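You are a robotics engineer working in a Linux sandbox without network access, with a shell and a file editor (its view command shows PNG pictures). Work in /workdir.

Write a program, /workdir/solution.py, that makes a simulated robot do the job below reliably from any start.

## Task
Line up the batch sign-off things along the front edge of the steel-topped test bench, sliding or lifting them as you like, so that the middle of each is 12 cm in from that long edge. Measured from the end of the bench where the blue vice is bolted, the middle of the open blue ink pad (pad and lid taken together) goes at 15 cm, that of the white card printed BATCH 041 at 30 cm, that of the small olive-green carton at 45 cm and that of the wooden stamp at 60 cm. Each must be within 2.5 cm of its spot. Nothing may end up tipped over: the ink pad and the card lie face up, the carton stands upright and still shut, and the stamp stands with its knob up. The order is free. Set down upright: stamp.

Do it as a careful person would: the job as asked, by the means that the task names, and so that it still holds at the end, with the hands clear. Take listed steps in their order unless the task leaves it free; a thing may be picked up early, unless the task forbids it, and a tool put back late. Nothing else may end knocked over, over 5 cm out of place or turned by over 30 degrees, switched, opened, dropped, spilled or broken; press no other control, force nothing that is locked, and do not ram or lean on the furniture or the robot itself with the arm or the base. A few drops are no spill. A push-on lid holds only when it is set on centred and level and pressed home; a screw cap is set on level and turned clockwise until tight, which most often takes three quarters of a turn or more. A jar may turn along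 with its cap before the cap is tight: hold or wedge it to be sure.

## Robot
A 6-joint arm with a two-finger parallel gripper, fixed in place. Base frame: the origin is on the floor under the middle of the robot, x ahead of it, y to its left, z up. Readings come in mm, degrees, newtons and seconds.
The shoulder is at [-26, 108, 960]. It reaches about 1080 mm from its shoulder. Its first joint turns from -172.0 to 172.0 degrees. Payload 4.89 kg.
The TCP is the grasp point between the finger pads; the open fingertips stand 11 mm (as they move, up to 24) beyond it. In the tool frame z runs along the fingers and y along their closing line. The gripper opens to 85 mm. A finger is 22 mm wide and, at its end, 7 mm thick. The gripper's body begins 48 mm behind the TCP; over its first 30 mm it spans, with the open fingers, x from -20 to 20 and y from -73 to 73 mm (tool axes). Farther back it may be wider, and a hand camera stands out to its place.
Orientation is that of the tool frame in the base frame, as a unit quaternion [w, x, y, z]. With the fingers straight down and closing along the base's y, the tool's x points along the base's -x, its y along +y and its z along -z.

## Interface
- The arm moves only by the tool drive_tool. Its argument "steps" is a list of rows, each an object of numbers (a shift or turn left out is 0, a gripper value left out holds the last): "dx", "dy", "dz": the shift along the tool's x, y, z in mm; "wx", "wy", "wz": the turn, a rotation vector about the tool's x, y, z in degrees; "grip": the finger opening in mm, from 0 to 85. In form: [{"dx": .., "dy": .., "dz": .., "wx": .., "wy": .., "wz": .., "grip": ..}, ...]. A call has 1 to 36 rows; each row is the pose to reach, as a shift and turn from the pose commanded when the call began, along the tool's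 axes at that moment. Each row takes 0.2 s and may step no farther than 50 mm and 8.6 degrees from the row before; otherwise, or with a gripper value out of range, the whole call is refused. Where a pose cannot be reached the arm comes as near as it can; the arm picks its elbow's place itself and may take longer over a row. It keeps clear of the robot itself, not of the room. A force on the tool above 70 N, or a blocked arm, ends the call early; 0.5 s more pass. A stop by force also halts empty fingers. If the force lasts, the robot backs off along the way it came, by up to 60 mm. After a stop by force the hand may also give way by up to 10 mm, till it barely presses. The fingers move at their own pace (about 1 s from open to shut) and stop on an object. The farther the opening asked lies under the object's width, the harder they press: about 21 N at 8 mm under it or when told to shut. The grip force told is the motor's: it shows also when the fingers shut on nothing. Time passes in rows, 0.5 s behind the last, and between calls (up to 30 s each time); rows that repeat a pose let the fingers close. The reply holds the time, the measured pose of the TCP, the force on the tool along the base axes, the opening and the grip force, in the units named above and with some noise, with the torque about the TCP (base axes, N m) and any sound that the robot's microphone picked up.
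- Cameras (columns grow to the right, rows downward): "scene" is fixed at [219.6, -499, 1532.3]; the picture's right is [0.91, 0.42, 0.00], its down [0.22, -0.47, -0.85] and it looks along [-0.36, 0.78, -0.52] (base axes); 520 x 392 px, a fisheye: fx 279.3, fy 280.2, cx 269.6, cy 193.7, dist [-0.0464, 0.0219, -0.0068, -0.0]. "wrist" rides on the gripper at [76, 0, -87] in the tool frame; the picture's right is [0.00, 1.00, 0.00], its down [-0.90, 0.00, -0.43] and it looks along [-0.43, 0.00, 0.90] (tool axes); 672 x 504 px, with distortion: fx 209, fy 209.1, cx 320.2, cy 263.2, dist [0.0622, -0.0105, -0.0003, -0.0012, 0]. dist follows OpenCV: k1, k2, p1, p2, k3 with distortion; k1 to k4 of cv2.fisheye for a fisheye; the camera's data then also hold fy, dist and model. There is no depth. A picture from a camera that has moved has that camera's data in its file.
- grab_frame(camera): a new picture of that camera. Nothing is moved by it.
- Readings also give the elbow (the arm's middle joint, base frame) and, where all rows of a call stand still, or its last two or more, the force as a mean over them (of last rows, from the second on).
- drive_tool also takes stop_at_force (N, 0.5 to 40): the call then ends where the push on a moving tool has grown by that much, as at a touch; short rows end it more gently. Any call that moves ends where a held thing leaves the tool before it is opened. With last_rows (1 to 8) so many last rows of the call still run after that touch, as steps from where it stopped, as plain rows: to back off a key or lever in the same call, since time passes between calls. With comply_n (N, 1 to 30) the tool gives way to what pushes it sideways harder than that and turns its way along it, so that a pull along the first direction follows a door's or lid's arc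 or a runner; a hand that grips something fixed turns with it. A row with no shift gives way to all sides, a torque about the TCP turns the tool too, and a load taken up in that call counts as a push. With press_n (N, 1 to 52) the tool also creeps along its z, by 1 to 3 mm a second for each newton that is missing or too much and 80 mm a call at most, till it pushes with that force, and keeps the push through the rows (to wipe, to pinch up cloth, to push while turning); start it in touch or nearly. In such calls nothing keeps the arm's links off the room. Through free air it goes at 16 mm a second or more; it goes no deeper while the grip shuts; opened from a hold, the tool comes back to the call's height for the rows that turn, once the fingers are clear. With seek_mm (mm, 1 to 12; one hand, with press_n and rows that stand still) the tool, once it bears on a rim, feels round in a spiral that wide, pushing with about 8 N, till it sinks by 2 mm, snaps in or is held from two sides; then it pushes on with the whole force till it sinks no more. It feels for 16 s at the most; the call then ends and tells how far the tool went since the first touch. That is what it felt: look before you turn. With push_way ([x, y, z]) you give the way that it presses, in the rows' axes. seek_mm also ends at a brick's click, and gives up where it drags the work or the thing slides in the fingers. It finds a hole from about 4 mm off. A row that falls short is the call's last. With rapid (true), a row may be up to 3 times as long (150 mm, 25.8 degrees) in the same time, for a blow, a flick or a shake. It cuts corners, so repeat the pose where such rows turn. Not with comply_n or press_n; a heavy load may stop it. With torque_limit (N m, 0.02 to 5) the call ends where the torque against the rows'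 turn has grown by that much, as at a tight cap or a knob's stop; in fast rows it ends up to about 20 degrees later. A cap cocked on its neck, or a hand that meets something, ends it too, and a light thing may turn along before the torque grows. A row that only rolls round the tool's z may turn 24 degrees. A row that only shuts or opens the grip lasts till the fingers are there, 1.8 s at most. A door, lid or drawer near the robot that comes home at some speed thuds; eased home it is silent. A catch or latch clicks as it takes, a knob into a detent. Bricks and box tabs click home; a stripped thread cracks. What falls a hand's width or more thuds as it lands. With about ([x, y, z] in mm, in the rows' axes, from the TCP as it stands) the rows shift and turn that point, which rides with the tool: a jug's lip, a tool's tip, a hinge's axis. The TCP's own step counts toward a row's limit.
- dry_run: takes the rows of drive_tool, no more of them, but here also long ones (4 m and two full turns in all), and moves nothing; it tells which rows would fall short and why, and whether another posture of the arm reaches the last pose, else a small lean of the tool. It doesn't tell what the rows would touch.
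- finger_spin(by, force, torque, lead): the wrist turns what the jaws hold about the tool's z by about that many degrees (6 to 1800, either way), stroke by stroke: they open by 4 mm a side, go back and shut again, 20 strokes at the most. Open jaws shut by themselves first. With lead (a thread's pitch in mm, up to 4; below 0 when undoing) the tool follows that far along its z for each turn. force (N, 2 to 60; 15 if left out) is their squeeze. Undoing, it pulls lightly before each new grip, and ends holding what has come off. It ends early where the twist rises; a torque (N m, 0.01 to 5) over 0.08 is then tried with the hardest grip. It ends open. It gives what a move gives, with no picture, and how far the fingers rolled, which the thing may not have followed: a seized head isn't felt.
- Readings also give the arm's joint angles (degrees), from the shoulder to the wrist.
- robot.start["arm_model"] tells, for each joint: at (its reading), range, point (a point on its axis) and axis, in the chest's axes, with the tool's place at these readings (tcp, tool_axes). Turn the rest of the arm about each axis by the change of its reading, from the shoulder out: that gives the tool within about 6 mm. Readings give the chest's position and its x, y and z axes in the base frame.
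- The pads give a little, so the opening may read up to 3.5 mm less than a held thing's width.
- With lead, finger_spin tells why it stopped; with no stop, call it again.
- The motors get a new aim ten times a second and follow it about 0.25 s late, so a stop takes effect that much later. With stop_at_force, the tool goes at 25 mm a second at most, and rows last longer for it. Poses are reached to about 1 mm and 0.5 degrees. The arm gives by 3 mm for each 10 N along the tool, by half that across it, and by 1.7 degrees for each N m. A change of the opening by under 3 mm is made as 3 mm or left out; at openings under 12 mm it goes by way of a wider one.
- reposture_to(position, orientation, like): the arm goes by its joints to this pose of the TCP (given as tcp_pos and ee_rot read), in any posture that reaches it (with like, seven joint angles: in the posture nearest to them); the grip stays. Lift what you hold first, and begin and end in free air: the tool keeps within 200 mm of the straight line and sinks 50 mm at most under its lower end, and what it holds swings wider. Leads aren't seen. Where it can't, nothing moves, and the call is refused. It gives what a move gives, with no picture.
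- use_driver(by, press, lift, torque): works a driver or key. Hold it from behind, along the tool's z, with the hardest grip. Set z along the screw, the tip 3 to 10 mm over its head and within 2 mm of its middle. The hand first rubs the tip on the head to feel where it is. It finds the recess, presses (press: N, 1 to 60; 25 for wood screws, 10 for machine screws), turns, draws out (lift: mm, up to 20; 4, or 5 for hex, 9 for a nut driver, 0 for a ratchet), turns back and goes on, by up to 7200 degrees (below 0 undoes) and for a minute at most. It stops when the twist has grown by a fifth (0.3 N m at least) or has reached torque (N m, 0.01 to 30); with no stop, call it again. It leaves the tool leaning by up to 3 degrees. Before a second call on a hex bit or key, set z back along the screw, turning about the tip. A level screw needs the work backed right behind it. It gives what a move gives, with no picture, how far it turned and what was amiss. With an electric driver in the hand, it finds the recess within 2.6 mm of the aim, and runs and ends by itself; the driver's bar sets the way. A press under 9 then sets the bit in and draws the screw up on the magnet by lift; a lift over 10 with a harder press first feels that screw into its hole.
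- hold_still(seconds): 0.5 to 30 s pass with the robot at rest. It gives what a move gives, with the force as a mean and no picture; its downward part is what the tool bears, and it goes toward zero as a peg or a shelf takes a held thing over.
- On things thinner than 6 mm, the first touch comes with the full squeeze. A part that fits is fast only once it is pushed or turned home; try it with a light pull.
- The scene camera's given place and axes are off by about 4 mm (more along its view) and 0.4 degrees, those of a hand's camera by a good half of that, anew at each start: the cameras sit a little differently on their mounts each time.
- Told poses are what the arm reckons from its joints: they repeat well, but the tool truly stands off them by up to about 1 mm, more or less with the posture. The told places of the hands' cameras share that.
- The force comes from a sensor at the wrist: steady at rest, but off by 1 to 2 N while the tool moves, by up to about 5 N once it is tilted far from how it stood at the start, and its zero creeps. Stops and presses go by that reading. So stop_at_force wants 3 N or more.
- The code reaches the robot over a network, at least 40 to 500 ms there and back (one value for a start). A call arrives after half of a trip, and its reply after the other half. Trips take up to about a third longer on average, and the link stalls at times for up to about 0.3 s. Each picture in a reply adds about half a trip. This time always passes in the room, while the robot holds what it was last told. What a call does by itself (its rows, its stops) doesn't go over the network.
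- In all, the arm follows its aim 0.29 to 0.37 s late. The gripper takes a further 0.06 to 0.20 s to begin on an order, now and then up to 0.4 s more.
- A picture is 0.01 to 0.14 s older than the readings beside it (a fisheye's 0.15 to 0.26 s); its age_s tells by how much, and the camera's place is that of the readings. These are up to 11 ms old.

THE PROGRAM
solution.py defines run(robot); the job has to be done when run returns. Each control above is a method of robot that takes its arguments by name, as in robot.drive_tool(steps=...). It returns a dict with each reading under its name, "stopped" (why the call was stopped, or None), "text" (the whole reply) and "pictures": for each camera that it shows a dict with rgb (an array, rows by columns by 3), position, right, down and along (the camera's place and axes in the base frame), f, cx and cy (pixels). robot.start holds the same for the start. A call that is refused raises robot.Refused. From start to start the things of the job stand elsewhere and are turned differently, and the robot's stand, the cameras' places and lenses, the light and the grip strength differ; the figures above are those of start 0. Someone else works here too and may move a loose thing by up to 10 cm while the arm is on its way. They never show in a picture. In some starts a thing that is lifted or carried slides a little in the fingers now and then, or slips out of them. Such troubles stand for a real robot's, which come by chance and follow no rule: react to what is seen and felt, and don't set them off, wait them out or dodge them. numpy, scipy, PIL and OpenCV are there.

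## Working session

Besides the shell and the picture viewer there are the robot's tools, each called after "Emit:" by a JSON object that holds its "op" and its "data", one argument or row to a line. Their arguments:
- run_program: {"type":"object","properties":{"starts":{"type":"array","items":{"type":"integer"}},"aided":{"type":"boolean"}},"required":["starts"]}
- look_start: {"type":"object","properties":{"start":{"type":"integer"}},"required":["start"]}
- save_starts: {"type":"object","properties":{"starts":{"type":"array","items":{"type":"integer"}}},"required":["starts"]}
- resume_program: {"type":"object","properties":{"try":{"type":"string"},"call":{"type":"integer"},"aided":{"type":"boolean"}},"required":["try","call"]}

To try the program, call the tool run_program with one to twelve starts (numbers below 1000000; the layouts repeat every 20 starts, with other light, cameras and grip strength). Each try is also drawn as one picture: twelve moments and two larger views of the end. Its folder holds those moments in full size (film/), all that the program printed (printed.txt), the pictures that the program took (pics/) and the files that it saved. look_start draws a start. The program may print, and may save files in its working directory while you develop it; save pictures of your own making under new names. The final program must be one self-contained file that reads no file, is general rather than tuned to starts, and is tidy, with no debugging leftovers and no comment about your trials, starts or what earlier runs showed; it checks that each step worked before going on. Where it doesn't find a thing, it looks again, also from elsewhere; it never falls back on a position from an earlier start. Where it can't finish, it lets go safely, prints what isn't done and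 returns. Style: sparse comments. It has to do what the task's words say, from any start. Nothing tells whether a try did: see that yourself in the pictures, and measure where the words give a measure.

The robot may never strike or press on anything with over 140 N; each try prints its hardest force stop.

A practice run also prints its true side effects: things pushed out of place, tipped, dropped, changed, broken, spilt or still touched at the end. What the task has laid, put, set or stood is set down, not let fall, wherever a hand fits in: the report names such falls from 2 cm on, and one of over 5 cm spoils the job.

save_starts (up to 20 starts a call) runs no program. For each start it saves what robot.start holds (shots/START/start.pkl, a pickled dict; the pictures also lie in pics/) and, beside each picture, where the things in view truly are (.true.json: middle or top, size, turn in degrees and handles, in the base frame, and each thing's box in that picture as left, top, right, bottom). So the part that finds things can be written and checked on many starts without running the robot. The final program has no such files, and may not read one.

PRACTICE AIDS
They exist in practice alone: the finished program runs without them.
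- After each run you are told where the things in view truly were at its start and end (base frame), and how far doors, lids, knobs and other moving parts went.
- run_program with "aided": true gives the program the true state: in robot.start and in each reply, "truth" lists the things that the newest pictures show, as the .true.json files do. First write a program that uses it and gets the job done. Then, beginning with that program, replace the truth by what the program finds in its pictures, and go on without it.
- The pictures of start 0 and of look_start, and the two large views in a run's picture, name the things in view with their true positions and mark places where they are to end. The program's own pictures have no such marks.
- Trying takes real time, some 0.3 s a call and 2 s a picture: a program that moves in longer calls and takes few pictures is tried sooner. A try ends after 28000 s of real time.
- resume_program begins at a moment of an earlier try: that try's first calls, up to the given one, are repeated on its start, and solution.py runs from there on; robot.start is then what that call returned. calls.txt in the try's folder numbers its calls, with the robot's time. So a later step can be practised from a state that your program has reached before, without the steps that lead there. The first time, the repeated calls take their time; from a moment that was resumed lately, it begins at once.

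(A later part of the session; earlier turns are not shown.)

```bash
    stride = np.array([len(MAP_VS), 1])
    cell = np.rint((places - (MAP_US[0], MAP_VS[0])) / 2).astype(int) @ stride
    turned = posed(points, np.stack(np.broadcast_arrays(0, 0, headings), -1))
    result = np.inf
    for shift in np.moveaxis(np.rint(turned / 2).astype(int) @ stride, -1, 0):
        result = np.minimum(result, values.take(cell + shift, mode='clip'))
    return result


def hand_parts(hold, opening, lift):
    """Outlines of the hand's parts in the held thing's frame, each with the height of its underside."""
    z, y = hold.height + lift, opening / 2
    parts = [(np.r_[outline(11, 4, 0, y + 4, 6), outline(11, 4, 0, -y - 4, 6)], z - fingertip(opening) - 3),
             (outline(20, y + 33, step=8), z + 6),
             (np.r_[outline(40, 45, step=12), outline(30, 25, -70, step=12)], z + 62)]
    return [(posed(points, (0, hold.side, hold.turn)), bottom) for points, bottom in parts]


@dataclass
class Move:
    thing: Thing
    hold: Hold
    path: np.ndarray

    def swept(self):
        """Distance map of the room that this move needs."""
        points = np.concatenate([outline(*self.thing.half)[:, :2]]
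                                + [p for p, _ in hand_parts(self.hold, self.hold.opening, 0)[:2]])
        free = np.ones((len(MAP_US), len(MAP_VS)), np.uint8)
        for a, b in zip(self.path, self.path[1:]):
            for pose in between(a, b):
                cells = (posed(points, pose) - (MAP_US[0], MAP_VS[0]))[:, ::-1] / 2
                cv2.fillConvexPoly(free, cv2.convexHull(np.int32(cells)), 0)
        return 2 * cv2.distanceTransform(free, cv2.DIST_L2, 3)


def length(delta):
    return np.linalg.norm(delta * (1, 1, 0.9), axis=-1)


def between(a, b):
    return np.linspace(a, b, int(length(b - a) / 4) + 2)


class Planner:
    """Finds low paths for one thing among the others."""

    def __init__(self, arm, thing, others, margin):
        self.arm, self.thing, self.margin = arm, thing, margin
        self.others = [t for t in others if t is not thing and t.pose is not None]
        self.body = outline(*thing.half, step=6)[:, :2]
        self.lift = LIFT if thing.width else 0
        self.maps = {}

    def gap(self, parts, places, headings):
        result = np.inf
        for points, bottom in parts:
            taller = tuple(t for t in self.others if t.height > bottom)
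            if taller not in self.maps:
                self.maps[taller] = distance_map(taller)
            result = np.minimum(result, least(self.maps[taller], points, places, headings))
        return result

    def open_hand(self, hold, places, headings):
        return self.gap(hand_parts(hold, hold.opening, 0), places, headings)

    def room(self, hold, places, headings):
        """Room to the other things and to the back of the strip while the thing is moved."""
        parts = [(self.body, self.lift / 2)] + hand_parts(hold, self.thing.width or hold.closed, self.lift / 2)
        low = np.concatenate([points for points, _ in parts[:3]])
        depth = posed(low, np.stack(np.broadcast_arrays(0, 0, headings), -1))[..., 1].max(-1)
        return self.gap(parts, places, headings), STRIP - places[..., 1] - depth

    def toll(self, hold, places, headings):
        """Cost per mm of passing these poses; infinite where they are barred."""
        start = self.thing.pose
        gap, back = self.room(hold, places, headings)
        start_gap, start_back = self.room(hold, start[:2], start[2])
        away = np.linalg.norm(places - start[:2], axis=-1)
        ease = np.maximum(away - 15, 0) / 4 - 2.5
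        hand = hold.hand(np.stack(np.broadcast_arrays(places[..., 0], places[..., 1], headings), -1))
        rim = places.min(-1)
        free = ((gap >= np.minimum(self.margin, start_gap + ease)) & (back >= np.minimum(0, start_back + ease))
                & (rim >= np.minimum(45, start[:2].min() + ease)) & self.arm.can_turn_to(self.unwound(hand))
                & (self.arm.polar(hand)[0] <= max(self.arm.reach(hold.height + LIFT),
                                                  self.arm.polar(hold.hand(start))[0] + 2)))
        cost = (1 + 30 * ramp(gap, 30, 0) ** 2 + 30 * ramp(back, 25, -10) ** 2 + 6 * ramp(rim, 100, 20) ** 2
                + ramp(self.gap([(self.body, 0)], places, headings), 10, -20))
        return np.where(free, cost, np.inf)

    def unwound(self, hand):
        return hand + (0, 0, self.winding)

    def holds(self):
        """The holds that the open hand has room for, best first."""
        start, ranked = self.thing.pose, []
        for order, hold in enumerate(self.thing.holds):
            hand = hold.hand(start)
            swing = abs(wrap(hand[2] - self.arm.polar(hand)[1] + 10))
            gap = self.open_hand(hold, start[:2], start[2])
            back = self.room(hold, start[:2], start[2])[1]
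            if gap >= self.margin and swing < 155:
                ranked.append((min(gap, 20) + min(back, 5) - order // 2 * 3 - swing / 40, order, hold))
        return [hold for _, _, hold in sorted(ranked, reverse=True)]

    def plan(self, keep_out=None):
        """A move to the thing's spot, or, given a map of room to keep out of, to any place clear of it."""
        start = self.thing.pose
        if not self.thing.width and self.gap([(self.body, 0)], start[:2], start[2]) < -6:
            return None
        for hold in self.holds()[:3]:
            path = self.search(hold, keep_out)
            if path is not None:
                return Move(self.thing, hold, path)
        return None

    def search(self, hold, keep_out):
        start = self.thing.pose
        hand = hold.hand(start)
        middle = self.arm.polar(hand)[1] - 10
        self.winding = middle + wrap(hand[2] - middle) - hand[2]
        ticks = [np.arange(-int(start[0] // 10), int(max(950 - start[0], 60) // 10)),
                 np.arange(-int(start[1] // 10), int(max(STRIP - start[1], 20) // 10)), np.arange(-12, 13)]
        nodes = np.stack(np.meshgrid(*ticks, indexing='ij'), -1) * (10, 10, 15) + start
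        places, headings = nodes[:, :, :1, :2], nodes[:1, :1, :, 2]
        toll = self.toll(hold, places, headings)
        nodes = nodes.reshape(-1, 3)
        cost, before = dijkstra(lattice(toll), directed=False, return_predecessors=True,
                                indices=length(nodes - start).argmin())

        def fits(places, headings):
            return np.minimum(self.gap([(self.body, 0)], places, headings), self.open_hand(hold, places, headings))

        if keep_out is None:
            ends = [np.r_[self.thing.spot, h] for h in 90 * (np.round(start[2] / 90) + np.arange(-2, 3))]
            ends = [end for end in ends if abs(end[2] - start[2]) <= 180 and fits(end[:2], end[2]) >= self.margin]
            near = [length(nodes - end).argmin() for end in ends]
            total = [cost[n] + 20 * abs(wrap(end[2] - self.thing.square, 180)) for n, end in zip(near, ends)]
        else:
            spare = np.minimum(fits(places, headings), least(keep_out, self.body, places, headings)).ravel()
            safe = (spare >= self.margin + 6) & (nodes[:, :2].min(1) > max(self.thing.half) + 10)
            near = np.flatnonzero(safe & (length(nodes - start) > 15))
            ends, total = nodes[near], cost[near] + 150 * ramp(spare[near], 35, 10)
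        if not np.isfinite(total).any():
            return None
        choice = np.argmin(total)
        chain = [near[choice]]
        while before[chain[-1]] >= 0:
            chain.append(before[chain[-1]])
        path = self.straighten(hold, np.r_[nodes[chain[::-1]], [ends[choice]]])
        return path + (0, 0, self.winding)

    def straighten(self, hold, path):
        def price(a, b):
            poses = between(a, b)
            return self.toll(hold, poses[:, :2], poses[:, 2]).mean() * (length(b - a) + 1e-6)

        spent = np.r_[0, np.cumsum([min(price(a, b), 1e3) for a, b in zip(path, path[1:])])]
        kept = [0]
        while kept[-1] < len(path) - 1:
            i = kept[-1]
            j = i + 1
            while j + 1 < len(path) and price(path[i], path[j + 1]) <= 1.03 * (spent[j + 1] - spent[i]) + 3:
                j += 1
            kept.append(j)
        return path[kept]


def lattice(toll):
    """The graph of neighbouring grid poses."""
    index = np.arange(toll.size).reshape(toll.shape)
    edges = []
    for move in product((-1, 0, 1), repeat=3):
        if move > (0, 0, 0):
            a, b = (tuple(slice(max(0, s * m), n + min(0, s * m)) for m, n in zip(move, toll.shape))
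                    for s in (-1, 1))
            weight = (toll[a] + toll[b]) / 2 * length(np.multiply(move, (10, 10, 15)))
            open_ = np.isfinite(weight)
            edges.append((weight[open_], index[a][open_], index[b][open_]))
    weight, rows, cols = map(np.concatenate, zip(*edges))
    return sparse.csr_matrix((weight, (rows, cols)), shape=(toll.size, toll.size))


def make_way(arm, thing, things, margin):
    """A move that takes another thing out of this one's way."""
    others = [t for t in things if t is not thing and t.pose is not None]
    for count in range(1, len(others) + 1):
        for group in combinations(others, count):
            wanted = Planner(arm, thing, [t for t in others if t not in group], margin).plan()
            if wanted is None:
                continue
            keep_out = wanted.swept()
            for other in group:
                body = patch(*other.half, step=6)
                if other.seen and least(keep_out, body, other.pose[:2], other.pose[2]) < margin + 4:
                    move = Planner(arm, other, things, margin).plan(keep_out)
                    if move:
                        return move
    return None


EOF
cat > src/f_job.py <<'EOF'
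HOVER = 130           # the hand clears everything on the strip at this height
CAMERA_BEHIND = 76
GOOD, GOOD_ENOUGH = 8, 17
MOST_MOVES = 30


class Job:
    def __init__(self, robot):
        self.robot = robot
        self.arm = Arm(robot)
        self.things = job_things()
        self.bench = None
        self.sideways = self.rise = 0.0
        self.tint = None

    # Looking

    def view(self):
        self.arm.grip(WIDE)
        view = View(self.arm.picture())
        view.position += (0, 0, self.rise) - self.sideways * view.axes[0]
        return view

    def travel(self, pose, lean=0):
        """Go to a pose by way of a safe height."""
        arm = self.arm
        pose = arm.within_reach(pose, lean)
        legs = [arm.at_height(HOVER)] if arm.pose()[2] < HOVER - 5 else []
        if not arm.follow(legs + [pose]) and arm.state['stopped']:
            raise Trouble('the arm was stopped on its way')

    def view_from(self, u, v, z):
        """A picture with the camera over this place and the fingers at this height."""
        self.travel([u, v + CAMERA_BEHIND, z, 90])
        return self.view()

    def front_rim(self, view, span=4):
        """A point of the front edge abreast of the camera, and the edge's heading, in the arm's frame."""
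        frame = self.arm.frame
        rim = find_rim(view, frame, np.arange(90 - span, 90.5 + span), lambda p: np.abs(p[:, 1]) < 150)
        if rim is None or rim[2] < 300:
            return None
        normal, u = unit(rim[0]), frame.from_base(view.position)[0]
        return np.array([u, (rim[1] - u * normal[0]) / normal[1], 0]), rim[0] - 90

    def set_frame(self, origin, turn=0.0):
        frame = self.arm.frame
        self.arm.frame = Frame(frame.to_base(origin), wrap(frame.heading + turn))

    def find_front(self, view, level):
        """From a first glimpse of the edge, set the frame on it and return two views of it."""
        arm = self.arm
        arm.frame = Frame(np.array([*arm.pivot[:2], level - 280]), 0)
        rim = find_rim(view, arm.frame, range(-120, 121), lambda p: np.hypot(*p.T) > 250)
        if rim is None or not 200 < rim[1] < 800:
            return None
        self.set_frame([*rim[1] * unit(rim[0]), 0], rim[0] - 90)
        outer = self.view_from(0, -80, 280)
        rim = self.front_rim(outer, 8)
        if rim is None:
            return None
        self.set_frame(*rim)
        inner = self.view_from(0, 110, 280)
        rims = [self.front_rim(v) for v in (outer, inner)]
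        if None in rims:
            return None
        eyes = [arm.frame.from_base(v.position) for v in (outer, inner)]
        slopes = [(eye[1] - rim[0][1]) / eye[2] for eye, rim in zip(eyes, rims)]
        z = (rims[1][0][1] - rims[0][0][1]) / (slopes[0] - slopes[1])
        if abs(z) > 130:
            return None
        self.set_frame([0, rims[0][0][1] + slopes[0] * z, z])
        return [outer, inner]

    def find_end(self, view):
        """Move along the edge to the end with the vice, set the frame there and return its view."""
        def end(view):
            rim = find_rim(view, self.arm.frame, range(-2, 3), lambda p: (p[:, 1] > 15) & (p[:, 1] < 240))
            if rim is None or rim[2] < 120 or abs(rim[0]) > 3:
                return None
            return (rim[1] - 100 * unit(rim[0])[1]) / unit(rim[0])[0]

        for attempt in range(5):
            u = end(view)
            here = self.arm.frame.from_base(view.position)[0]
            if u is None or attempt % 2:
                u = here - 200
            view = self.view_from(u + 70, 100 + 15 * attempt, 260)
            u, rim = end(view), self.front_rim(view)
            if u is not None and rim is not None:
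                self.set_frame([u, rim[0][1], 0])
                if shows_vice(view, self.arm.frame):
                    return view
        return None

    def find_bench(self):
        arm = self.arm
        home = arm.pose()
        level = max(home[2], 1090)
        view = View(self.robot.start['pictures']['wrist'])
        for heading in (None, 45, 0, 80, -45):
            if heading is not None:
                arm.frame = Frame(np.array([*arm.pivot[:2], level - 280]), 0)
                self.travel([*520 * unit(heading), 280, heading])
                view = self.view()
            views = self.find_front(view, level)
            corner = views and self.find_end(views[-1])
            if corner:
                break
        else:
            raise Trouble('the bench with the vice was not found')
        views += [corner, self.view_from(560, 90, 230)]
        self.sideways = sideways_error(views, np.array(arm.state['tcp_pos']))
        for view in views:
            view.position -= self.sideways * view.axes[0]
        self.set_frame([self.sideways, 0, 0])
        near, far = self.front_rim(corner), self.front_rim(views[-1])
        if near and far:
            slope = (far[0][1] - near[0][1]) / (far[0][0] - near[0][0])
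            self.set_frame([0, near[0][1] - slope * near[0][0], 0], np.degrees(np.arctan(slope)))
        self.bench = arm.frame
        colours = [c for c in (steel_colour(v, self.bench) for v in views) if c is not None]
        self.tint = np.median([c / c[1] for c in colours], 0)
        for view in views[1:]:
            self.spot_things(view, self.things, everywhere=True)

    def feel_height(self):
        """Touch the bare top, since the pictures give its height only roughly."""
        arm = self.arm
        free = distance_map([t for t in self.things if t.pose is not None])
        places = np.array(list(product(range(120, 700, 20), range(50, 220, 20))), float)
        for _ in range(3):
            room = least(free, patch(45, 60, step=15), places, 0.0)
            place = places[np.argmax(np.minimum(room, 120) - places[:, 1] / 20)]
            self.travel([*place, HOVER, 90])
            arm.grip(30)
            arm.follow([[*place, fingertip(30) - 15, 90]], step=6, stop_at_force=4)
            touched, z = arm.state['stopped'], arm.pose()[2] - fingertip(30)
            self.withdraw()
            if touched and abs(z) < 13:
                self.rise += z
                self.set_frame([0, 0, z])
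                self.bench = arm.frame
                return
            places = places[np.linalg.norm(places - place, axis=1) > 90]
        raise Trouble('the top of the bench was not felt')

    def spot_things(self, view, things, everywhere=False):
        """Update the things that this picture shows well; for the others, note where they seem to be."""
        colour = steel_colour(view, self.bench)
        steel = self.tint * (160 if colour is None else colour[1])
        eye = self.bench.from_base(view.position)
        hints = {}
        for thing in things:
            span = 1.5 * eye[2]
            window = np.array([max(eye[0] - span, 0), eye[0] + span, max(eye[1] - span, -10), STRIP + 90])
            if thing.pose is not None and not everywhere:
                near = np.repeat(thing.pose[:2], 2) + (-130, 130, -130, 130)
                window = np.where((1, 0, 1, 0), np.maximum(window, near), np.minimum(window, near))
            if window[1] - window[0] < 10 or window[3] - window[2] < 10:
                continue
            score, pose = match(thing, view, self.bench, steel, window)
            if score < 0.75 * thing.sure:
                continue
            slant = np.hypot(*(pose[:2] - eye[:2])) / (eye[2] - thing.looks[0][1])
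            if score >= thing.sure and slant <= thing.slant:
                thing.pose, thing.seen = pose, True
            else:
                hints[thing] = pose
        return hints

    def look_for(self, thing):
        """Look from several places near where the thing was, then along the whole strip."""
        def look(u, v, z, everywhere):
            view = self.view_from(u, v, z)
            return self.spot_things(view, [t for t in self.things if not t.seen], everywhere).get(thing)

        stations = []
        if thing.pose is not None:
            u, v = thing.pose[:2]
            stations = [(u + du, v + dv, z, False) for du, dv, z in
                        ((0, -20, 200), (110, -10, 170), (-110, -10, 170), (0, 50, 200), (0, -80, 200))]
        stations += [(u, v, 220, True) for u, v in
                     ((800, 70), (550, 190), (330, 190), (120, 120), (400, 50), (650, 50), (800, 200), (950, 90))]
        for station in stations:
            hint = look(*station)
            if not thing.seen and hint is not None:
                look(hint[0], hint[1] - 20, 160, True)
            if thing.seen:
                return

    def survey(self):
        """See every thing afresh: someone may have moved it."""
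        for thing in self.things:
            thing.seen = False
        here = self.arm.pose()[0]
        for thing in sorted(self.things, key=lambda t: 0 if t.pose is None else abs(t.pose[0] - here)):
            if not thing.seen:
                self.look_for(thing)

    # Handling

    def withdraw(self):
        """Rise straight up, clear of everything."""
        arm = self.arm
        if arm.pose()[2] < HOVER - 5:
            arm.follow([arm.at_height(HOVER)], step=20)

    def lean_for(self, hand):
        """The outward lean that brings a far place within reach, and its roll and pitch."""
        distance, heading = self.arm.polar(hand)
        lean = next((a for a in range(0, 35, 5) if self.arm.reach(HOVER, a) >= distance), 35)
        return lean, lean * unit(heading - hand[2] - 90)

    def approach(self, move):
        """Hover over the thing and look again; the move as it then stands, or None if things have changed."""
        thing, hold = move.thing, move.hold
        before = {t: t.pose for t in self.things if t.pose is not None}
        hand = hold.hand(move.path[0])
        lean, tilt = self.lean_for(hand)
        self.travel([*hand[:2], HOVER, hand[2], *tilt], lean)
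        thing.seen = False
        hints = self.spot_things(self.view(), list(before))
        if not thing.seen:
            if thing not in hints or np.hypot(*(hints[thing] - thing.pose)[:2]) > 8:
                return None
            thing.pose = np.r_[hints[thing][:2], thing.pose[2]]
        if any(np.hypot(*(t.pose - pose)[:2]) > 9 for t, pose in before.items()):
            return None
        change = thing.pose - move.path[0]
        change[2] = wrap(change[2], thing.period)
        if abs(change[2]) < 10:
            move.path[0] += change
        return move

    def take(self, thing, hold, hand, tilt):
        """Lower the open hand round the thing and close it."""
        arm = self.arm
        arm.grip(hold.opening)
        if not arm.follow([[*hand[:2], arm.pose()[2], hand[2], *tilt]]):
            return False
        arm.follow([[*hand[:2], hold.height, hand[2], *tilt]], step=6, stop_at_force=4)
        if arm.pose()[2] > hold.height + 3:
            return False
        if thing.height < 20:
            # The tips swing down as they close; rise with them, so that they stay off the lid's floor.
            gaps = np.linspace(hold.opening, thing.width + 1, 4)[1:]
            z = arm.pose()[2]
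            for gap in gaps:
                row = arm.row(arm.at_height(z + fingertip(gap) - fingertip(hold.opening)))
                arm.drive([row | {'grip': float(gap)}])
        arm.grip(hold.closed)
        return arm.holding(thing.width)

    def set_down(self, floor):
        """Lower what is held until the bench bears it."""
        arm = self.arm
        arm.follow([arm.at_height(floor - 8)], step=3, stop_at_force=4)

    def carry(self, move):
        arm, thing, hold = self.arm, move.thing, move.hold
        hands = hold.hand(move.path)
        tilt = self.lean_for(hands[0])[1]
        if self.take(thing, hold, hands[0], tilt):
            floor = arm.pose()[2]
            way = [[*hand[:2], floor + LIFT, hand[2], *tilt] for hand in hands]
            if arm.follow(way[:1], step=5) and arm.holding(thing.width):
                arm.follow(way[1:], step=14, turn=4.5)
            if arm.holding(thing.width):
                self.set_down(floor)
            hand = arm.pose()
            heading = hand[3] - hold.turn
            thing.pose = np.r_[hand[:2] - hold.side * unit(heading + 90), heading]
        arm.grip(hold.opening)

    def slide(self, move):
        """Press on the flat thing with both fingertips and draw it along."""
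        arm, thing, hold = self.arm, move.thing, move.hold
        hands = hold.hand(move.path)
        arm.grip(hold.opening)
        arm.follow([[*hands[0, :2], arm.pose()[2], hands[0, 2]]])
        arm.follow([[*hands[0, :2], hold.height - 6, hands[0, 2]]], step=6, stop_at_force=4)
        if not arm.state['stopped'] or arm.pose()[2] > hold.height + 4:
            return
        if arm.drive([{}] * 6, press_n=7):
            z = arm.pose()[2]
            arm.follow([[*hand[:2], z, hand[2]] for hand in hands[1:]], step=8, turn=3, press_n=7)
        hand = arm.pose()
        thing.pose = np.r_[hand[:2], hand[3] - hold.turn]

    # The job

    def choose(self, todo, waiting):
        """The next move, and the thing for which the way is being cleared, if any."""
        for margin in (9, 4, 0):
            for group in ([waiting] if waiting in todo else [], todo):
                for thing in group:
                    move = Planner(self.arm, thing, self.things, margin).plan()
                    if move:
                        return move, None
                for thing in group:
                    move = make_way(self.arm, thing, self.things, margin)
                    if move:
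                        return move, thing
        return None, None

    def line_up(self):
        self.find_bench()
        for thing in self.things:
            if not thing.seen:
                self.look_for(thing)
        self.feel_height()
        tries = dict.fromkeys(self.things, 0)
        waiting = None
        for _ in range(MOST_MOVES):
            self.survey()
            todo = [t for t in self.things
                    if t.seen and t.off_spot() > (GOOD if tries[t] < 3 else GOOD_ENOUGH)]
            move, waiting = self.choose(sorted(todo, key=lambda t: tries[t] // 4), waiting)
            if move is None:
                return
            tries[move.thing] += 1
            if self.approach(move):
                (self.carry if move.thing.width else self.slide)(move)
                self.withdraw()
        self.survey()

    def let_go(self):
        """Set down whatever is still held and take the hand clear."""
        arm = self.arm
        if self.bench is not None:
            if arm.state['gripper_force'] > 5 and arm.state['grip_width'] > 10:
                self.set_down(arm.pose()[2] - LIFT)
                arm.grip(min(arm.state['grip_width'] + 20, WIDE))
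            self.withdraw()

    def report(self):
        for thing in self.things:
            if not thing.seen:
                print(f'Not done: the {thing.name} was not seen standing right on the bench.')
            elif thing.off_spot() > GOOD_ENOUGH:
                print(f'Not done: the {thing.name} is {thing.off_spot():.0f} mm from its spot.')
            else:
                print(f'The {thing.name} is in place, {thing.off_spot():.0f} mm from its spot.')


def run(robot):
    job = Job(robot)
    try:
        job.line_up()
    except (Trouble, robot.Refused) as trouble:
        print(f'Stopped: {trouble}.')
        job.let_go()
    job.report()
EOF
cat > debug_tail.py <<'EOF'


# ---- development only ----
import time as _time, pickle as _pickle
_run = run
def run(robot):
    out = open('dbg.txt', 'w')
    T = {}
    names = {'ink pad': ('ink pad', 180), 'batch card': ('batch card', 90), 'carton': ('small carton', 90), 'stamp': ('rubber stamp', 0)}
    S = {'t': 0, 'n': 0, 'job': None}
    pics = []
    def log(*a): print('%3d %6.1f' % (S['n'], S['t']), *a, file=out, flush=True)
    def true_frame():
        if 'front of the test bench' in T:
            return Frame(np.r_[np.array(T['front of the test bench']['top'][:2]) + [191 - 884, 615 - 106], 820.], -45)
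    def tpose(n):
        f = true_frame()
        if f is None or names[n][0] not in T: return None
        t = T[names[n][0]]
        return np.r_[f.from_base(t['centre'])[:2], wrap(t['yaw'] + names[n][1] + 45), t['tilt'], t['foot_top_z'][0] - 820]
    class Proxy:
        start = robot.start; Refused = robot.Refused
        def __getattr__(self, k):
            def call(**kw):
                r = getattr(robot, k)(**kw)
                S['n'] += 1; S['t'] = r.get('t', S['t'])
                old = {n: tpose(n) for n in names}
                T.update({t['name']: t for t in r.get('truth', [])})
                if r.get('stopped'): log('    stop:', r['stopped'][:45], r['tcp_pos'], r['wrist_force'], r['grip_width'])
                if 'text' in r and any(w in r['text'] for w in ('sound', 'thud', 'click')): log('    SOUND', [l for l in r['text'].split('\n') if any(w in l for w in ('sound', 'thud', 'click'))])
                for n in names:
                    p = tpose(n)
                    if p is not None and old[n] is not None and np.abs(p - old[n]).max() > 2.5: log('  TRUE', n, old[n].round(), '->', p.round())
                if k == 'grab_frame':
                    j = S['job']
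                    pics.append((S['n'], {n: tpose(n) for n in names}, [t['name'] for t in r.get('truth', [])], {a: b for a, b in r['pictures']['wrist'].items() if a != 'rgb'}, cv2.imencode('.png', r['pictures']['wrist']['rgb'])[1], j.arm.frame.origin, j.arm.frame.heading, j.sideways, j.rise, j.tint))
                return r
            return call
    T.update({t['name']: t for t in robot.start.get('truth', [])})
    def hook(cls, name, after=None, before=None):
        f = getattr(cls, name)
        def g(self, *a, **k):
            if before: before(self, *a)
            t0 = _time.process_time()
            r = f(self, *a, **k)
            if after: after(self, r, _time.process_time() - t0, *a)
            return r
        setattr(cls, name, g)
    def bench(j, r, dt):
        f = true_frame()
        if f: log('bench err', f.from_base(j.arm.frame.origin).round(1), round(j.arm.frame.heading + 45, 2), 'side %.1f rise %.1f' % (j.sideways, j.rise))
    def err(j, t):
        p = tpose(t.name)
        if t.pose is None: return t.name + ' none'
        s = '%s%s %s' % (t.name, '' if t.seen else ' UNSEEN', t.pose.round().astype(int))
        if p is not None:
            e = true_frame().from_base(j.bench.to_base([*t.pose[:2], 0]))[:2] - p[:2]
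            s += ' e(%.0f,%.0f,%.0f)' % (*e, wrap(t.pose[2] - p[2], t.period))
        return s
    hook(Job, '__init__', lambda j, *a: S.update(job=j))
    hook(Job, 'find_bench', bench); hook(Job, 'feel_height', bench)
    hook(Job, 'survey', lambda j, r, dt: log('survey', ' | '.join(err(j, t) for t in j.things)))
    hook(Job, 'choose', lambda j, r, dt, *a: log('choose %.1fs' % dt, r[0] and (r[0].thing.name, r[0].hold.turn, r[0].hold.opening, r[0].path.round().astype(int).tolist()), r[1] and 'PARK for ' + r[1].name))
    hook(Job, 'approach', lambda j, r, dt, m: log('approach', bool(r), err(j, m.thing)))
    hook(Job, 'take', lambda j, r, dt, *a: log('take', r, j.arm.pose().round(1)[2], j.arm.state['grip_width'], j.arm.state['gripper_force'], j.arm.state['wrist_force']))
    hook(Job, 'set_down', lambda j, r, dt, fl: log('set_down dz %.1f' % (j.arm.pose()[2] - fl), j.arm.state['grip_width']))
    try:
        _run(Proxy())
    finally:
        fin = {n: tpose(n) for n in names}
        log('FINAL', ' | '.join('%s %.0f tilt %.0f' % (t.name, np.hypot(*(fin[t.name][:2] - t.spot)), fin[t.name][3]) for t in S['job'].things if fin[t.name] is not None), 'pics', len(pics), 'cpu %.0f' % _time.process_time())
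        _pickle.dump(pics, open('pics.pkl', 'wb'))
EOF
./build.sh; cat built.py debug_tail.py > solution.py; cat > t_plan.py <<'EOF'
import pickle, time, sys
from built import *
class R: start=pickle.load(open('shots/0/start.pkl','rb'))
def sim(poses, corner=(191,615), verbose=True):
    j=Job(R); j.arm.frame=Frame(np.r_[corner,820.],-45)
    for t,p in zip(j.things,poses): t.pose=np.array(p,float); t.seen=True
    waiting=None; log=[]
    for k in range(12):
        todo=[t for t in j.things if t.off_spot()>8]
        if not todo: return log
        t0=time.time(); m,waiting=j.choose(todo,waiting)
        if m is None: return log+['STUCK']
        if verbose: print(' %.1fs'%(time.time()-t0),m.thing.name,m.hold.turn,m.hold.opening,m.path.round().astype(int).tolist(),waiting and waiting.name)
        log.append(m.thing.name+('*' if waiting else '')); m.thing.pose=m.path[-1].copy()
    return log+['LOOP']
if __name__=='__main__':
    a=Arm(R); print(a.pivot,a.offset,a.links,a.wrist,a.tool)
    print(sim([(649,149,115),(383,178,20),(509,170,30),(818,67,130)]))
    print(sim([(663,70,115),(375,135,20),(505,72,30),(869,19,130)]))
    print(sim([(649,149,115),(333,246,20),(457,221,30),(712,21,130)]))
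EOF
python3 t_plan.py; python3 t_match.py 'runs/005_*' pad,card | grep -v view
```

```text
[ 60.1   0.  960.3] 133.95589 817.0483498166432 0.046739999999978465 242.08007209959328
 0.4s ink pad 0 85 [[649, 149, 115], [649, 139, 130], [609, 99, 130], [519, 49, 100], [439, 49, 70], [299, 89, 55], [150, 120, 90]] None
 0.2s batch card 0 56 [[383, 178, 20], [300, 120, 0]] None
 0.2s carton 0 70 [[509, 170, 30], [450, 120, 0]] None
 0.2s stamp 0 56 [[818, 67, 130], [678, 107, 160], [600, 120, 180]] None
['ink pad', 'batch card', 'carton', 'stamp']
 0.4s ink pad 0 85 [[663, 70, 115], [693, 90, 115], [673, 140, 85], [613, 200, 85], [243, 210, 85], [150, 120, 90]] None
 0.2s batch card 0 56 [[375, 135, 20], [300, 120, 0]] None
 0.2s carton 0 70 [[505, 72, 30], [450, 120, 0]] None
 0.3s stamp 180 56 [[869, 19, -230], [819, 109, -200], [600, 120, -180]] None
['ink pad', 'batch card', 'carton', 'stamp']
 0.4s ink pad 0 85 [[649, 149, 115], [479, 99, 100], [359, 89, 85], [150, 120, 90]] None
 0.2s batch card 0 56 [[333, 246, 20], [300, 120, 0]] None
 0.2s carton 0 70 [[457, 221, 30], [450, 120, 0]] None
 0.2s stamp 0 56 [[712, 21, 130], [662, 101, 145], [600, 120, 180]] None
['ink pad', 'batch card', 'carton', 'stamp']
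pad n 168 good 78 time 0.23 good pct [0.71 0.77 0.85 0.9  0.97]
card n 168 good 88 time 0.26 good pct [0.46 0.5  0.63 0.74 0.93]
   bad start11 1 0.55 [363.  33.   5.] [-27. 233.]
   bad start18 4 0.53 [374. -42.   5.] [-201.  187.]
   bad start2 6 0.51 [ 351.  -47. -175.] [-529.  171.]
   bad start0 6 0.51 [ 349.  -38. -174.] [-531.  162.]
   bad start14 6 0.51 [ 329.  -63. -174.] [-514.  185.]
```

```bash
cd /workdir && ls && cat build.sh && wc -l src/* debug_tail.py && cat src/a_head.py src/b_things.py
```

```text
build.sh
built.py
debug_tail.py
dev.py
match.pkl
mont.py
pics
runs
shots
solution.py
src
start0
t_cal.py
t_match.py
t_plan.py
test_manip.py
view
#!/bin/bash
cd /workdir; cat src/[a-z]_*.py > built.py
   61 src/a_head.py
   65 src/b_things.py
  210 src/c_vision.py
   99 src/d_arm.py
  219 src/e_plan.py
  354 src/f_job.py
   72 debug_tail.py
 1080 total
"""Line up the ink pad, batch card, carton and stamp along the front edge of the test bench.

Bench frame: u runs along the front edge from the vice end, v inward, z up from the top (mm).
A pose is (u, v, heading in degrees); a thing's x axis is the hand's heading when it is held.
"""
from dataclasses import dataclass, field
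from itertools import combinations, product

import cv2
import numpy as np
from scipy import fft, ndimage, optimize, sparse
from scipy.sparse.csgraph import dijkstra
from scipy.spatial.transform import Rotation


class Trouble(Exception):
    """The job cannot be carried on."""


def unit(deg):
    return np.array([np.cos(np.radians(deg)), np.sin(np.radians(deg))])


def wrap(deg, period=360):
    return (deg + period / 2) % period - period / 2


def ramp(x, lo, hi):
    return np.clip((x - lo) / (hi - lo), 0, 1)


def posed(points, pose):
    """Plane points of a body at one pose (n, 2) or at many (..., n, 2)."""
    pose = np.asarray(pose, float)[..., None, :]
    c, s = np.cos(np.radians(pose[..., 2])), np.sin(np.radians(pose[..., 2]))
    x, y = points[:, 0], points[:, 1]
    return np.stack([pose[..., 0] + c * x - s * y, pose[..., 1] + s * x + c * y], -1)


def patch(hx, hy, x=0, y=0, step=4):
    """Points that fill a rectangle of these half sizes."""
    xs, ys = (np.linspace(-h, h, int(2 * h / step) + 2) for h in (hx, hy))
    return np.stack(np.meshgrid(xs + x, ys + y), -1).reshape(-1, 2)


def outline(hx, hy, x=0, y=0, step=3):
    """Points round a rectangle, each with the direction of its normal."""
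    xs, ys = (np.linspace(-h, h, int(2 * h / step) + 2) for h in (hx, hy))
    return np.array([(x + a, y + s * hy, 90) for a in xs for s in (-1, 1)]
                    + [(x + s * hx, y + b, 0) for b in ys for s in (-1, 1)])


def circle(radius):
    return np.array([(*radius * unit(a), a) for a in range(0, 360, 9)])


def fingertip(opening):
    """How far the fingertips stand beyond the TCP: they swing on 57 mm links."""
    return np.sqrt(57.15 ** 2 - (opening / 2 - 4.9) ** 2) - 31.6


@dataclass(frozen=True)
class Hold:
    """A way to take a thing: the hand's turn and place in the thing's frame, and its openings."""
    turn: float
    height: float
    opening: float
    closed: float
    side: float = 0

    def hand(self, poses):
        poses = np.asarray(poses, float)
        at = posed(np.array([[0, self.side]]), poses)[..., 0, :]
        return np.concatenate([at, poses[..., 2:] + self.turn], -1)


@dataclass(eq=False)
class Thing:
    name: str
    spot: tuple       # where its middle belongs
    square: float     # the heading it should have there
    half: tuple       # half sizes of its footprint
    height: float
    width: float      # between the fingers; 0 for a thing that is slid
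    holds: list
    looks: list       # (feature, height, weight, points) as seen from above
    period: int       # its looks repeat after this turn
    sure: float       # least score of a sighting
    slant: float      # most slant (a tangent) at which a sighting counts
    pose: np.ndarray = field(default=None, init=False)
    seen: bool = field(default=False, init=False)

    def off_spot(self):
        return np.hypot(*(self.pose[:2] - self.spot))


def job_things():
    # The pad is held across its tin, with one finger down inside the open lid.
    lid_rim = outline(53, 34, 0, -36)
    pad = Thing(
        'ink pad', (150, 120), 90, (55, 72), 16, 74, [Hold(a, 17.5, 85, 63, side=35) for a in (0, 180)],
        [('blue', 13, 0.45, patch(46, 27, 0, 35.5)), ('blue', 13, 0.3, outline(48, 29, 0, 35.5)),
         ('blue', 13, -0.4, outline(52.5, 33.5, 0, 35.5)), ('rim', 7, 0.25, lid_rim[lid_rim[:, 1] < -8])],
        period=360, sure=0.65, slant=1.2)
    card = Thing(
        'batch card', (300, 120), 0, (38, 63.5), 2, 0,
        [Hold(a, 2 + fingertip(gap), gap, gap) for a, gap in
         ((0, 56), (180, 56), (0, 24), (180, 24), (90, 24), (270, 24))],
        [('edge', 2, 0.6, outline(38, 63.5)), ('print', 2, 0.4, patch(3, 42, 23)),
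         ('print', 2, -0.4, patch(18, 54, -11, step=6)), ('tinted', 2, -0.4, patch(34, 60, step=8)),
         ('rim', 2, -0.3, outline(38, 63.5))],
        period=360, sure=0.48, slant=1.3)
    carton = Thing(
        'carton', (450, 120), 0, (45, 25), 84, 50, [Hold(a, 58, 70, 42) for a in (0, 180)],
        [('buff', 84, 0.4, patch(42, 22)), ('edge', 84, 0.6, outline(45, 25)), ('wood', 84, -0.4, patch(42, 22))],
        period=180, sure=0.72, slant=0.9)
    stamp = Thing(
        'stamp', (600, 120), 0, (31, 18), 78, 32,
        [Hold(a, 64, 56, 22) for a in (0, 180, 90, 270, 45, 135, 225, 315)],
        [('wood', 61, 0.25, np.r_[circle(13), circle(8)]), ('edge', 61, 0.25, circle(16)),
         ('wood', 24, 0.25, patch(28, 12)), ('edge', 24, 0.25, outline(30.5, 15)),
         ('tinted', 24, -0.25, outline(40, 25))],
        period=180, sure=0.62, slant=0.7)
    return [pad, card, carton, stamp]
```

```bash
cd /workdir && cat src/c_vision.py
```

```text
# The open hand in the wrist picture, in units of the focal length from the picture's centre.
HAND_IN_PICTURE = np.array([(-1.8, 1.1), (-1.15, 0.45), (-0.75, 0.33), (-0.52, 0.12), (-0.30, 0.12),
                            (-0.30, 0.64), (0.30, 0.64), (0.30, 0.12), (0.52, 0.12), (0.75, 0.33),
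                            (1.15, 0.45), (1.8, 1.1), (1.8, 2), (-1.8, 2)])
PIXEL = 1.5


@dataclass
class Frame:
    """An upright frame: its origin and the heading of its first axis in the base frame."""
    origin: np.ndarray
    heading: float

    @property
    def axes(self):
        return Rotation.from_euler('z', self.heading, degrees=True).as_matrix()

    def to_base(self, p):
        return np.asarray(p, float) @ self.axes.T + self.origin

    def from_base(self, p):
        return (np.asarray(p, float) - self.origin) @ self.axes


class View:
    """A wrist picture that can be redrawn as a top view of any level plane."""

    def __init__(self, picture):
        self.position = np.array(picture['position'], float)
        self.axes = np.array([picture['right'], picture['down'], picture['along']], float)
        self.focal = np.array([picture['f'], picture.get('fy', picture['f'])], float)
        self.centre = np.array([picture['cx'], picture['cy']], float)
        self.dist = np.r_[picture.get('dist', []), np.zeros(5)][:5]
        self.rgb = cv2.GaussianBlur(np.asarray(picture['rgb'], np.float32), (0, 0), 0.6)
        self.clear = np.ones(self.rgb.shape[:2], np.uint8)
        cv2.fillPoly(self.clear, [np.int32(HAND_IN_PICTURE * self.focal + self.centre)], 0)

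    def top_view(self, frame, us, vs, z=0):
        """Colours at the grid us by vs (rows follow v), and where they are seen."""
        u, v = np.meshgrid(us, vs)
        q = (frame.to_base(np.stack([u, v, np.full(u.shape, z)], -1)) - self.position) @ self.axes.T
        depth = np.maximum(q[..., 2], 1)
        x, y = q[..., 0] / depth, q[..., 1] / depth
        r2 = np.minimum(x * x + y * y, 4.5)
        k1, k2, p1, p2, k3 = self.dist
        gain = 1 + r2 * (k1 + r2 * (k2 + r2 * k3))
        bent = np.stack([x * gain + 2 * p1 * x * y + p2 * (r2 + 2 * x * x),
                         y * gain + 2 * p2 * x * y + p1 * (r2 + 2 * y * y)], -1)
        at = np.clip(bent * self.focal + self.centre, -9, 9999).astype(np.float32)
        seen = (cv2.remap(self.clear, at, None, cv2.INTER_NEAREST) > 0) & (r2 < 4.5)
        return cv2.remap(self.rgb, at, None, cv2.INTER_LINEAR, borderMode=cv2.BORDER_REPLICATE), seen


def gradient(image, sigma):
    smooth = cv2.GaussianBlur(image, (0, 0), sigma)
    return (cv2.Sobel(smooth, cv2.CV_32F, 1, 0) + 1j * cv2.Sobel(smooth, cv2.CV_32F, 0, 1)) / 8


def find_rim(view, frame, normals, keep=None):
    """The strongest straight border of a bright top in the frame's plane, among these inward normals.

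    Returns the normal's heading, the line's offset along it and the line's length, or None.
    """
    step = 3
    eye = frame.from_base(view.position)
    us, vs = (c + np.arange(-600, 600, step) for c in eye[:2])
    rgb, seen = view.top_view(frame, us, vs)
    grey = rgb.mean(-1)
    slope = gradient(np.log(grey + 20), 1.2)
    rows, cols = np.nonzero(ndimage.binary_erosion(seen, iterations=4) & (np.abs(slope) > 0.04))
    points = np.stack([us[cols], vs[rows]], -1)
    facing = np.degrees(np.angle(slope[rows, cols]))
    weight = np.abs(slope[rows, cols]) * grey[rows, cols]
    if keep is not None:
        weight = weight * keep(points)
    best, line = 0, None
    for normal in normals:
        near = np.abs(wrap(facing - normal)) < 15
        offset = points[near] @ unit(normal)
        votes, bins = np.histogram(offset, np.arange(-2000, 2000, step), weights=weight[near])
        votes = ndimage.gaussian_filter1d(votes, 1)
        if votes.max() > best:
            best, line = votes.max(), (normal, bins[votes.argmax()] + step / 2)
    if line is None:
        return None
    normal, offset = line
    for _ in range(3):
        on = (np.abs(points @ unit(normal) - offset) < 7) & (np.abs(wrap(facing - normal)) < 25) & (weight > 0)
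        if on.sum() < 30:
            return None
        middle = np.average(points[on], 0, weight[on] ** 2)
        across = np.linalg.eigh(np.cov(points[on].T, aweights=weight[on] ** 2))[1][:, 0]
        normal += wrap(np.degrees(np.arctan2(across[1], across[0])) - normal, 180)
        offset = middle @ unit(normal)
    return normal, offset, 6 * len(np.unique(points[on] @ unit(normal + 90) // 6))


def sideways_error(views, tcp):
    """How far to its right the camera draws things, from the symmetry of the open fingers."""
    view = views[-1]
    grey = np.max([v.rgb.mean(-1) for v in views], 0)
    top, bottom = (view.centre[1] + view.focal[1] * np.array([0.2, 0.4])).astype(int)
    slope = gradient(np.log(grey + 10), 1).real[top:bottom].mean(0)
    right, _, depth = view.axes @ (tcp - view.position)
    shifts, reach = np.arange(-0.05, 0.05, 0.0005)[:, None], np.arange(0.3, 0.42, 0.002)
    faces = [np.interp(view.centre[0] + view.focal[0] * (right / depth + shifts + side * reach),
                       np.arange(len(slope)), np.maximum(-side * slope, 0)) for side in (-1, 1)]
    return 1.2 * depth * shifts[(faces[0] * faces[1]).sum(1).argmax(), 0]


def shows_vice(view, bench):
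    """Whether a large blue thing stands at this end, with the top ending beside it."""
    us, vs = np.arange(-110, 300, 5), np.arange(20, 520, 5)
    rgb, seen = view.top_view(bench, us, vs)
    steel = steel_colour(view, bench)
    beyond = seen & np.outer(vs < 200, us < -10)
    if steel is None or beyond.sum() < 50 or np.median(rgb[beyond].mean(1)) > 0.7 * steel.mean():
        return False
    log = np.log((cv2.blur(rgb, (3, 3)) + 4) / (steel + 4))
    return 25 * (seen & (log[..., 2] - log[..., 0] > 0.22) & np.outer(vs > 200, us > 0)).sum() > 2500


def steel_colour(view, bench):
    u = bench.from_base(view.position)[0]
    rgb, seen = view.top_view(bench, np.arange(max(u - 350, 10), u + 350, 5), np.arange(10, 280, 5))
    rgb = rgb[seen]
    if len(rgb) < 100:
        return None
    rgb = rgb[rgb.max(1) <= np.percentile(rgb.max(1), 70)]
    grey = rgb.mean(1)
    rgb = rgb[grey >= np.median(grey)]
    return np.median(rgb / rgb[:, 1:2], 0) * np.median(rgb[:, 1])


def features(rgb, seen, steel):
    """Feature maps of a top view; colours are taken relative to the bare steel."""
    log = np.log((rgb + 4) / (steel + 4)).astype(np.float32)
    light = log.mean(-1)
    coloured = ramp(rgb.min(-1), 235, 205) * ramp(light, -2.0, -1.5)
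    red, blue = (cv2.GaussianBlur((log[..., i] - log[..., 1]) * coloured, (0, 0), 0.7) for i in (0, 2))
    slopes = [gradient(light, 0.7), gradient(blue, 0.7), gradient(red, 0.7)]
    power = sum(np.abs(s) ** 2 for s in slopes)
    hollow = cv2.morphologyEx(light, cv2.MORPH_BLACKHAT, np.ones((7, 7), np.uint8))
    paper = ramp(light + hollow, -0.9, -0.4)
    maps = {
        'blue': ramp(blue - red, 0.15, 0.5),
        'buff': ramp(-blue, 0.1, 0.19) * ramp(red, -0.1, -0.04),
        'wood': ramp(red - blue, 0.3, 0.45) * ramp(red, 0.03, 0.1) * ramp(red, 0.6, 0.45),
        'tinted': ramp(np.hypot(red, blue), 0.14, 0.24),
        'rim': ramp(hollow, 0.05, 0.35),
        'print': ramp(cv2.GaussianBlur(np.minimum(hollow, 0.4) * paper, (0, 0), 1.5), 0.04, 0.13),
        'edge': sum(s ** 2 for s in slopes) / (power + 0.025 ** 2),
    }
    return {name: m * seen for name, m in maps.items()} | {'seen': seen.astype(np.float32)}


def term_weights(feature, weight, points, heading):
    each = np.full(len(points), weight / len(points))
    return each * np.exp(-2j * np.radians(points[:, 2] + heading)) if feature == 'edge' else each


def rough_matches(thing, maps, us, vs, allowed, count=3):
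    """The best poses on a coarse grid, by correlating the thing's looks with the maps."""
    step = 2 * PIXEL
    size = allowed[::2, ::2].shape
    shape = [fft.next_fast_len(n + 32) for n in size]
    spectra = {(f, z): fft.fft2(ndimage.gaussian_filter(maps[z][f], 1.2)[::2, ::2].astype(np.complex64), shape)
               for f, z, _, _ in thing.looks}
    best, turn = np.full(size, -1.0), np.zeros(size)
    for heading in range(0, thing.period, 5):
        kernels = {key: np.zeros(shape, np.complex64) for key in spectra}
        for f, z, weight, points in thing.looks:
            col, row = -np.rint(posed(points, (0, 0, heading)) / step).astype(int).T
            np.add.at(kernels[f, z], (row, col), term_weights(f, weight, points, heading))
        score = fft.ifft2(sum(spectra[k] * fft.fft2(kernels[k]) for k in spectra)).real[:size[0], :size[1]]
        turn[score > best] = heading
        best = np.maximum(best, score)
    peaks = np.argwhere((best == ndimage.maximum_filter(best, 7)) & allowed[::2, ::2] & (best > thing.sure / 2))
    peaks = sorted(peaks, key=lambda p: -best[tuple(p)])[:count]
    return [np.array([us[2 * c], vs[2 * r], turn[r, c]]) for r, c in peaks]


def match(thing, view, bench, steel, window):
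    """The thing's best pose with its middle in the window (u0, u1, v0, v1): (score, pose)."""
    margin = np.hypot(*thing.half) + 12
    us = np.arange(window[0] - margin, window[1] + margin, PIXEL)
    vs = np.arange(window[2] - margin, window[3] + margin, PIXEL)
    maps = {z: features(*view.top_view(bench, us, vs, z), steel) for z in {term[1] for term in thing.looks}}
    allowed = np.outer((vs >= window[2]) & (vs <= window[3]), (us >= window[0]) & (us <= window[1]))

    def sample(feature, z, points, pose):
        col, row = ((posed(points, pose) - (us[0], vs[0])) / PIXEL).T
        return ndimage.map_coordinates(maps[z][feature], [row, col], order=1)

    def terms(pose):
        return np.array([(sample(f, z, points, pose) @ term_weights(f, weight, points, pose[2])).real
                         for f, z, weight, points in thing.looks])

    weights = np.array([term[2] for term in thing.looks])
    found = [(0.0, None)]
    for start in rough_matches(thing, maps, us, vs, allowed):
        simplex = start + np.r_[np.zeros((1, 3)), 2.5 * np.eye(3)]
        fit = optimize.minimize(lambda p: -terms(p).sum(), start, method='Nelder-Mead',
                                options={'initial_simplex': simplex, 'xatol': 0.1, 'fatol': 1e-3})
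        shown = min(sample('seen', z, points, fit.x).mean() for _, z, _, points in thing.looks)
        if shown > 0.75 and (terms(fit.x) / weights)[weights > 0].min() > 0.3:
            found.append((-fit.fun, fit.x))
    return max(found, key=lambda f: f[0])
```

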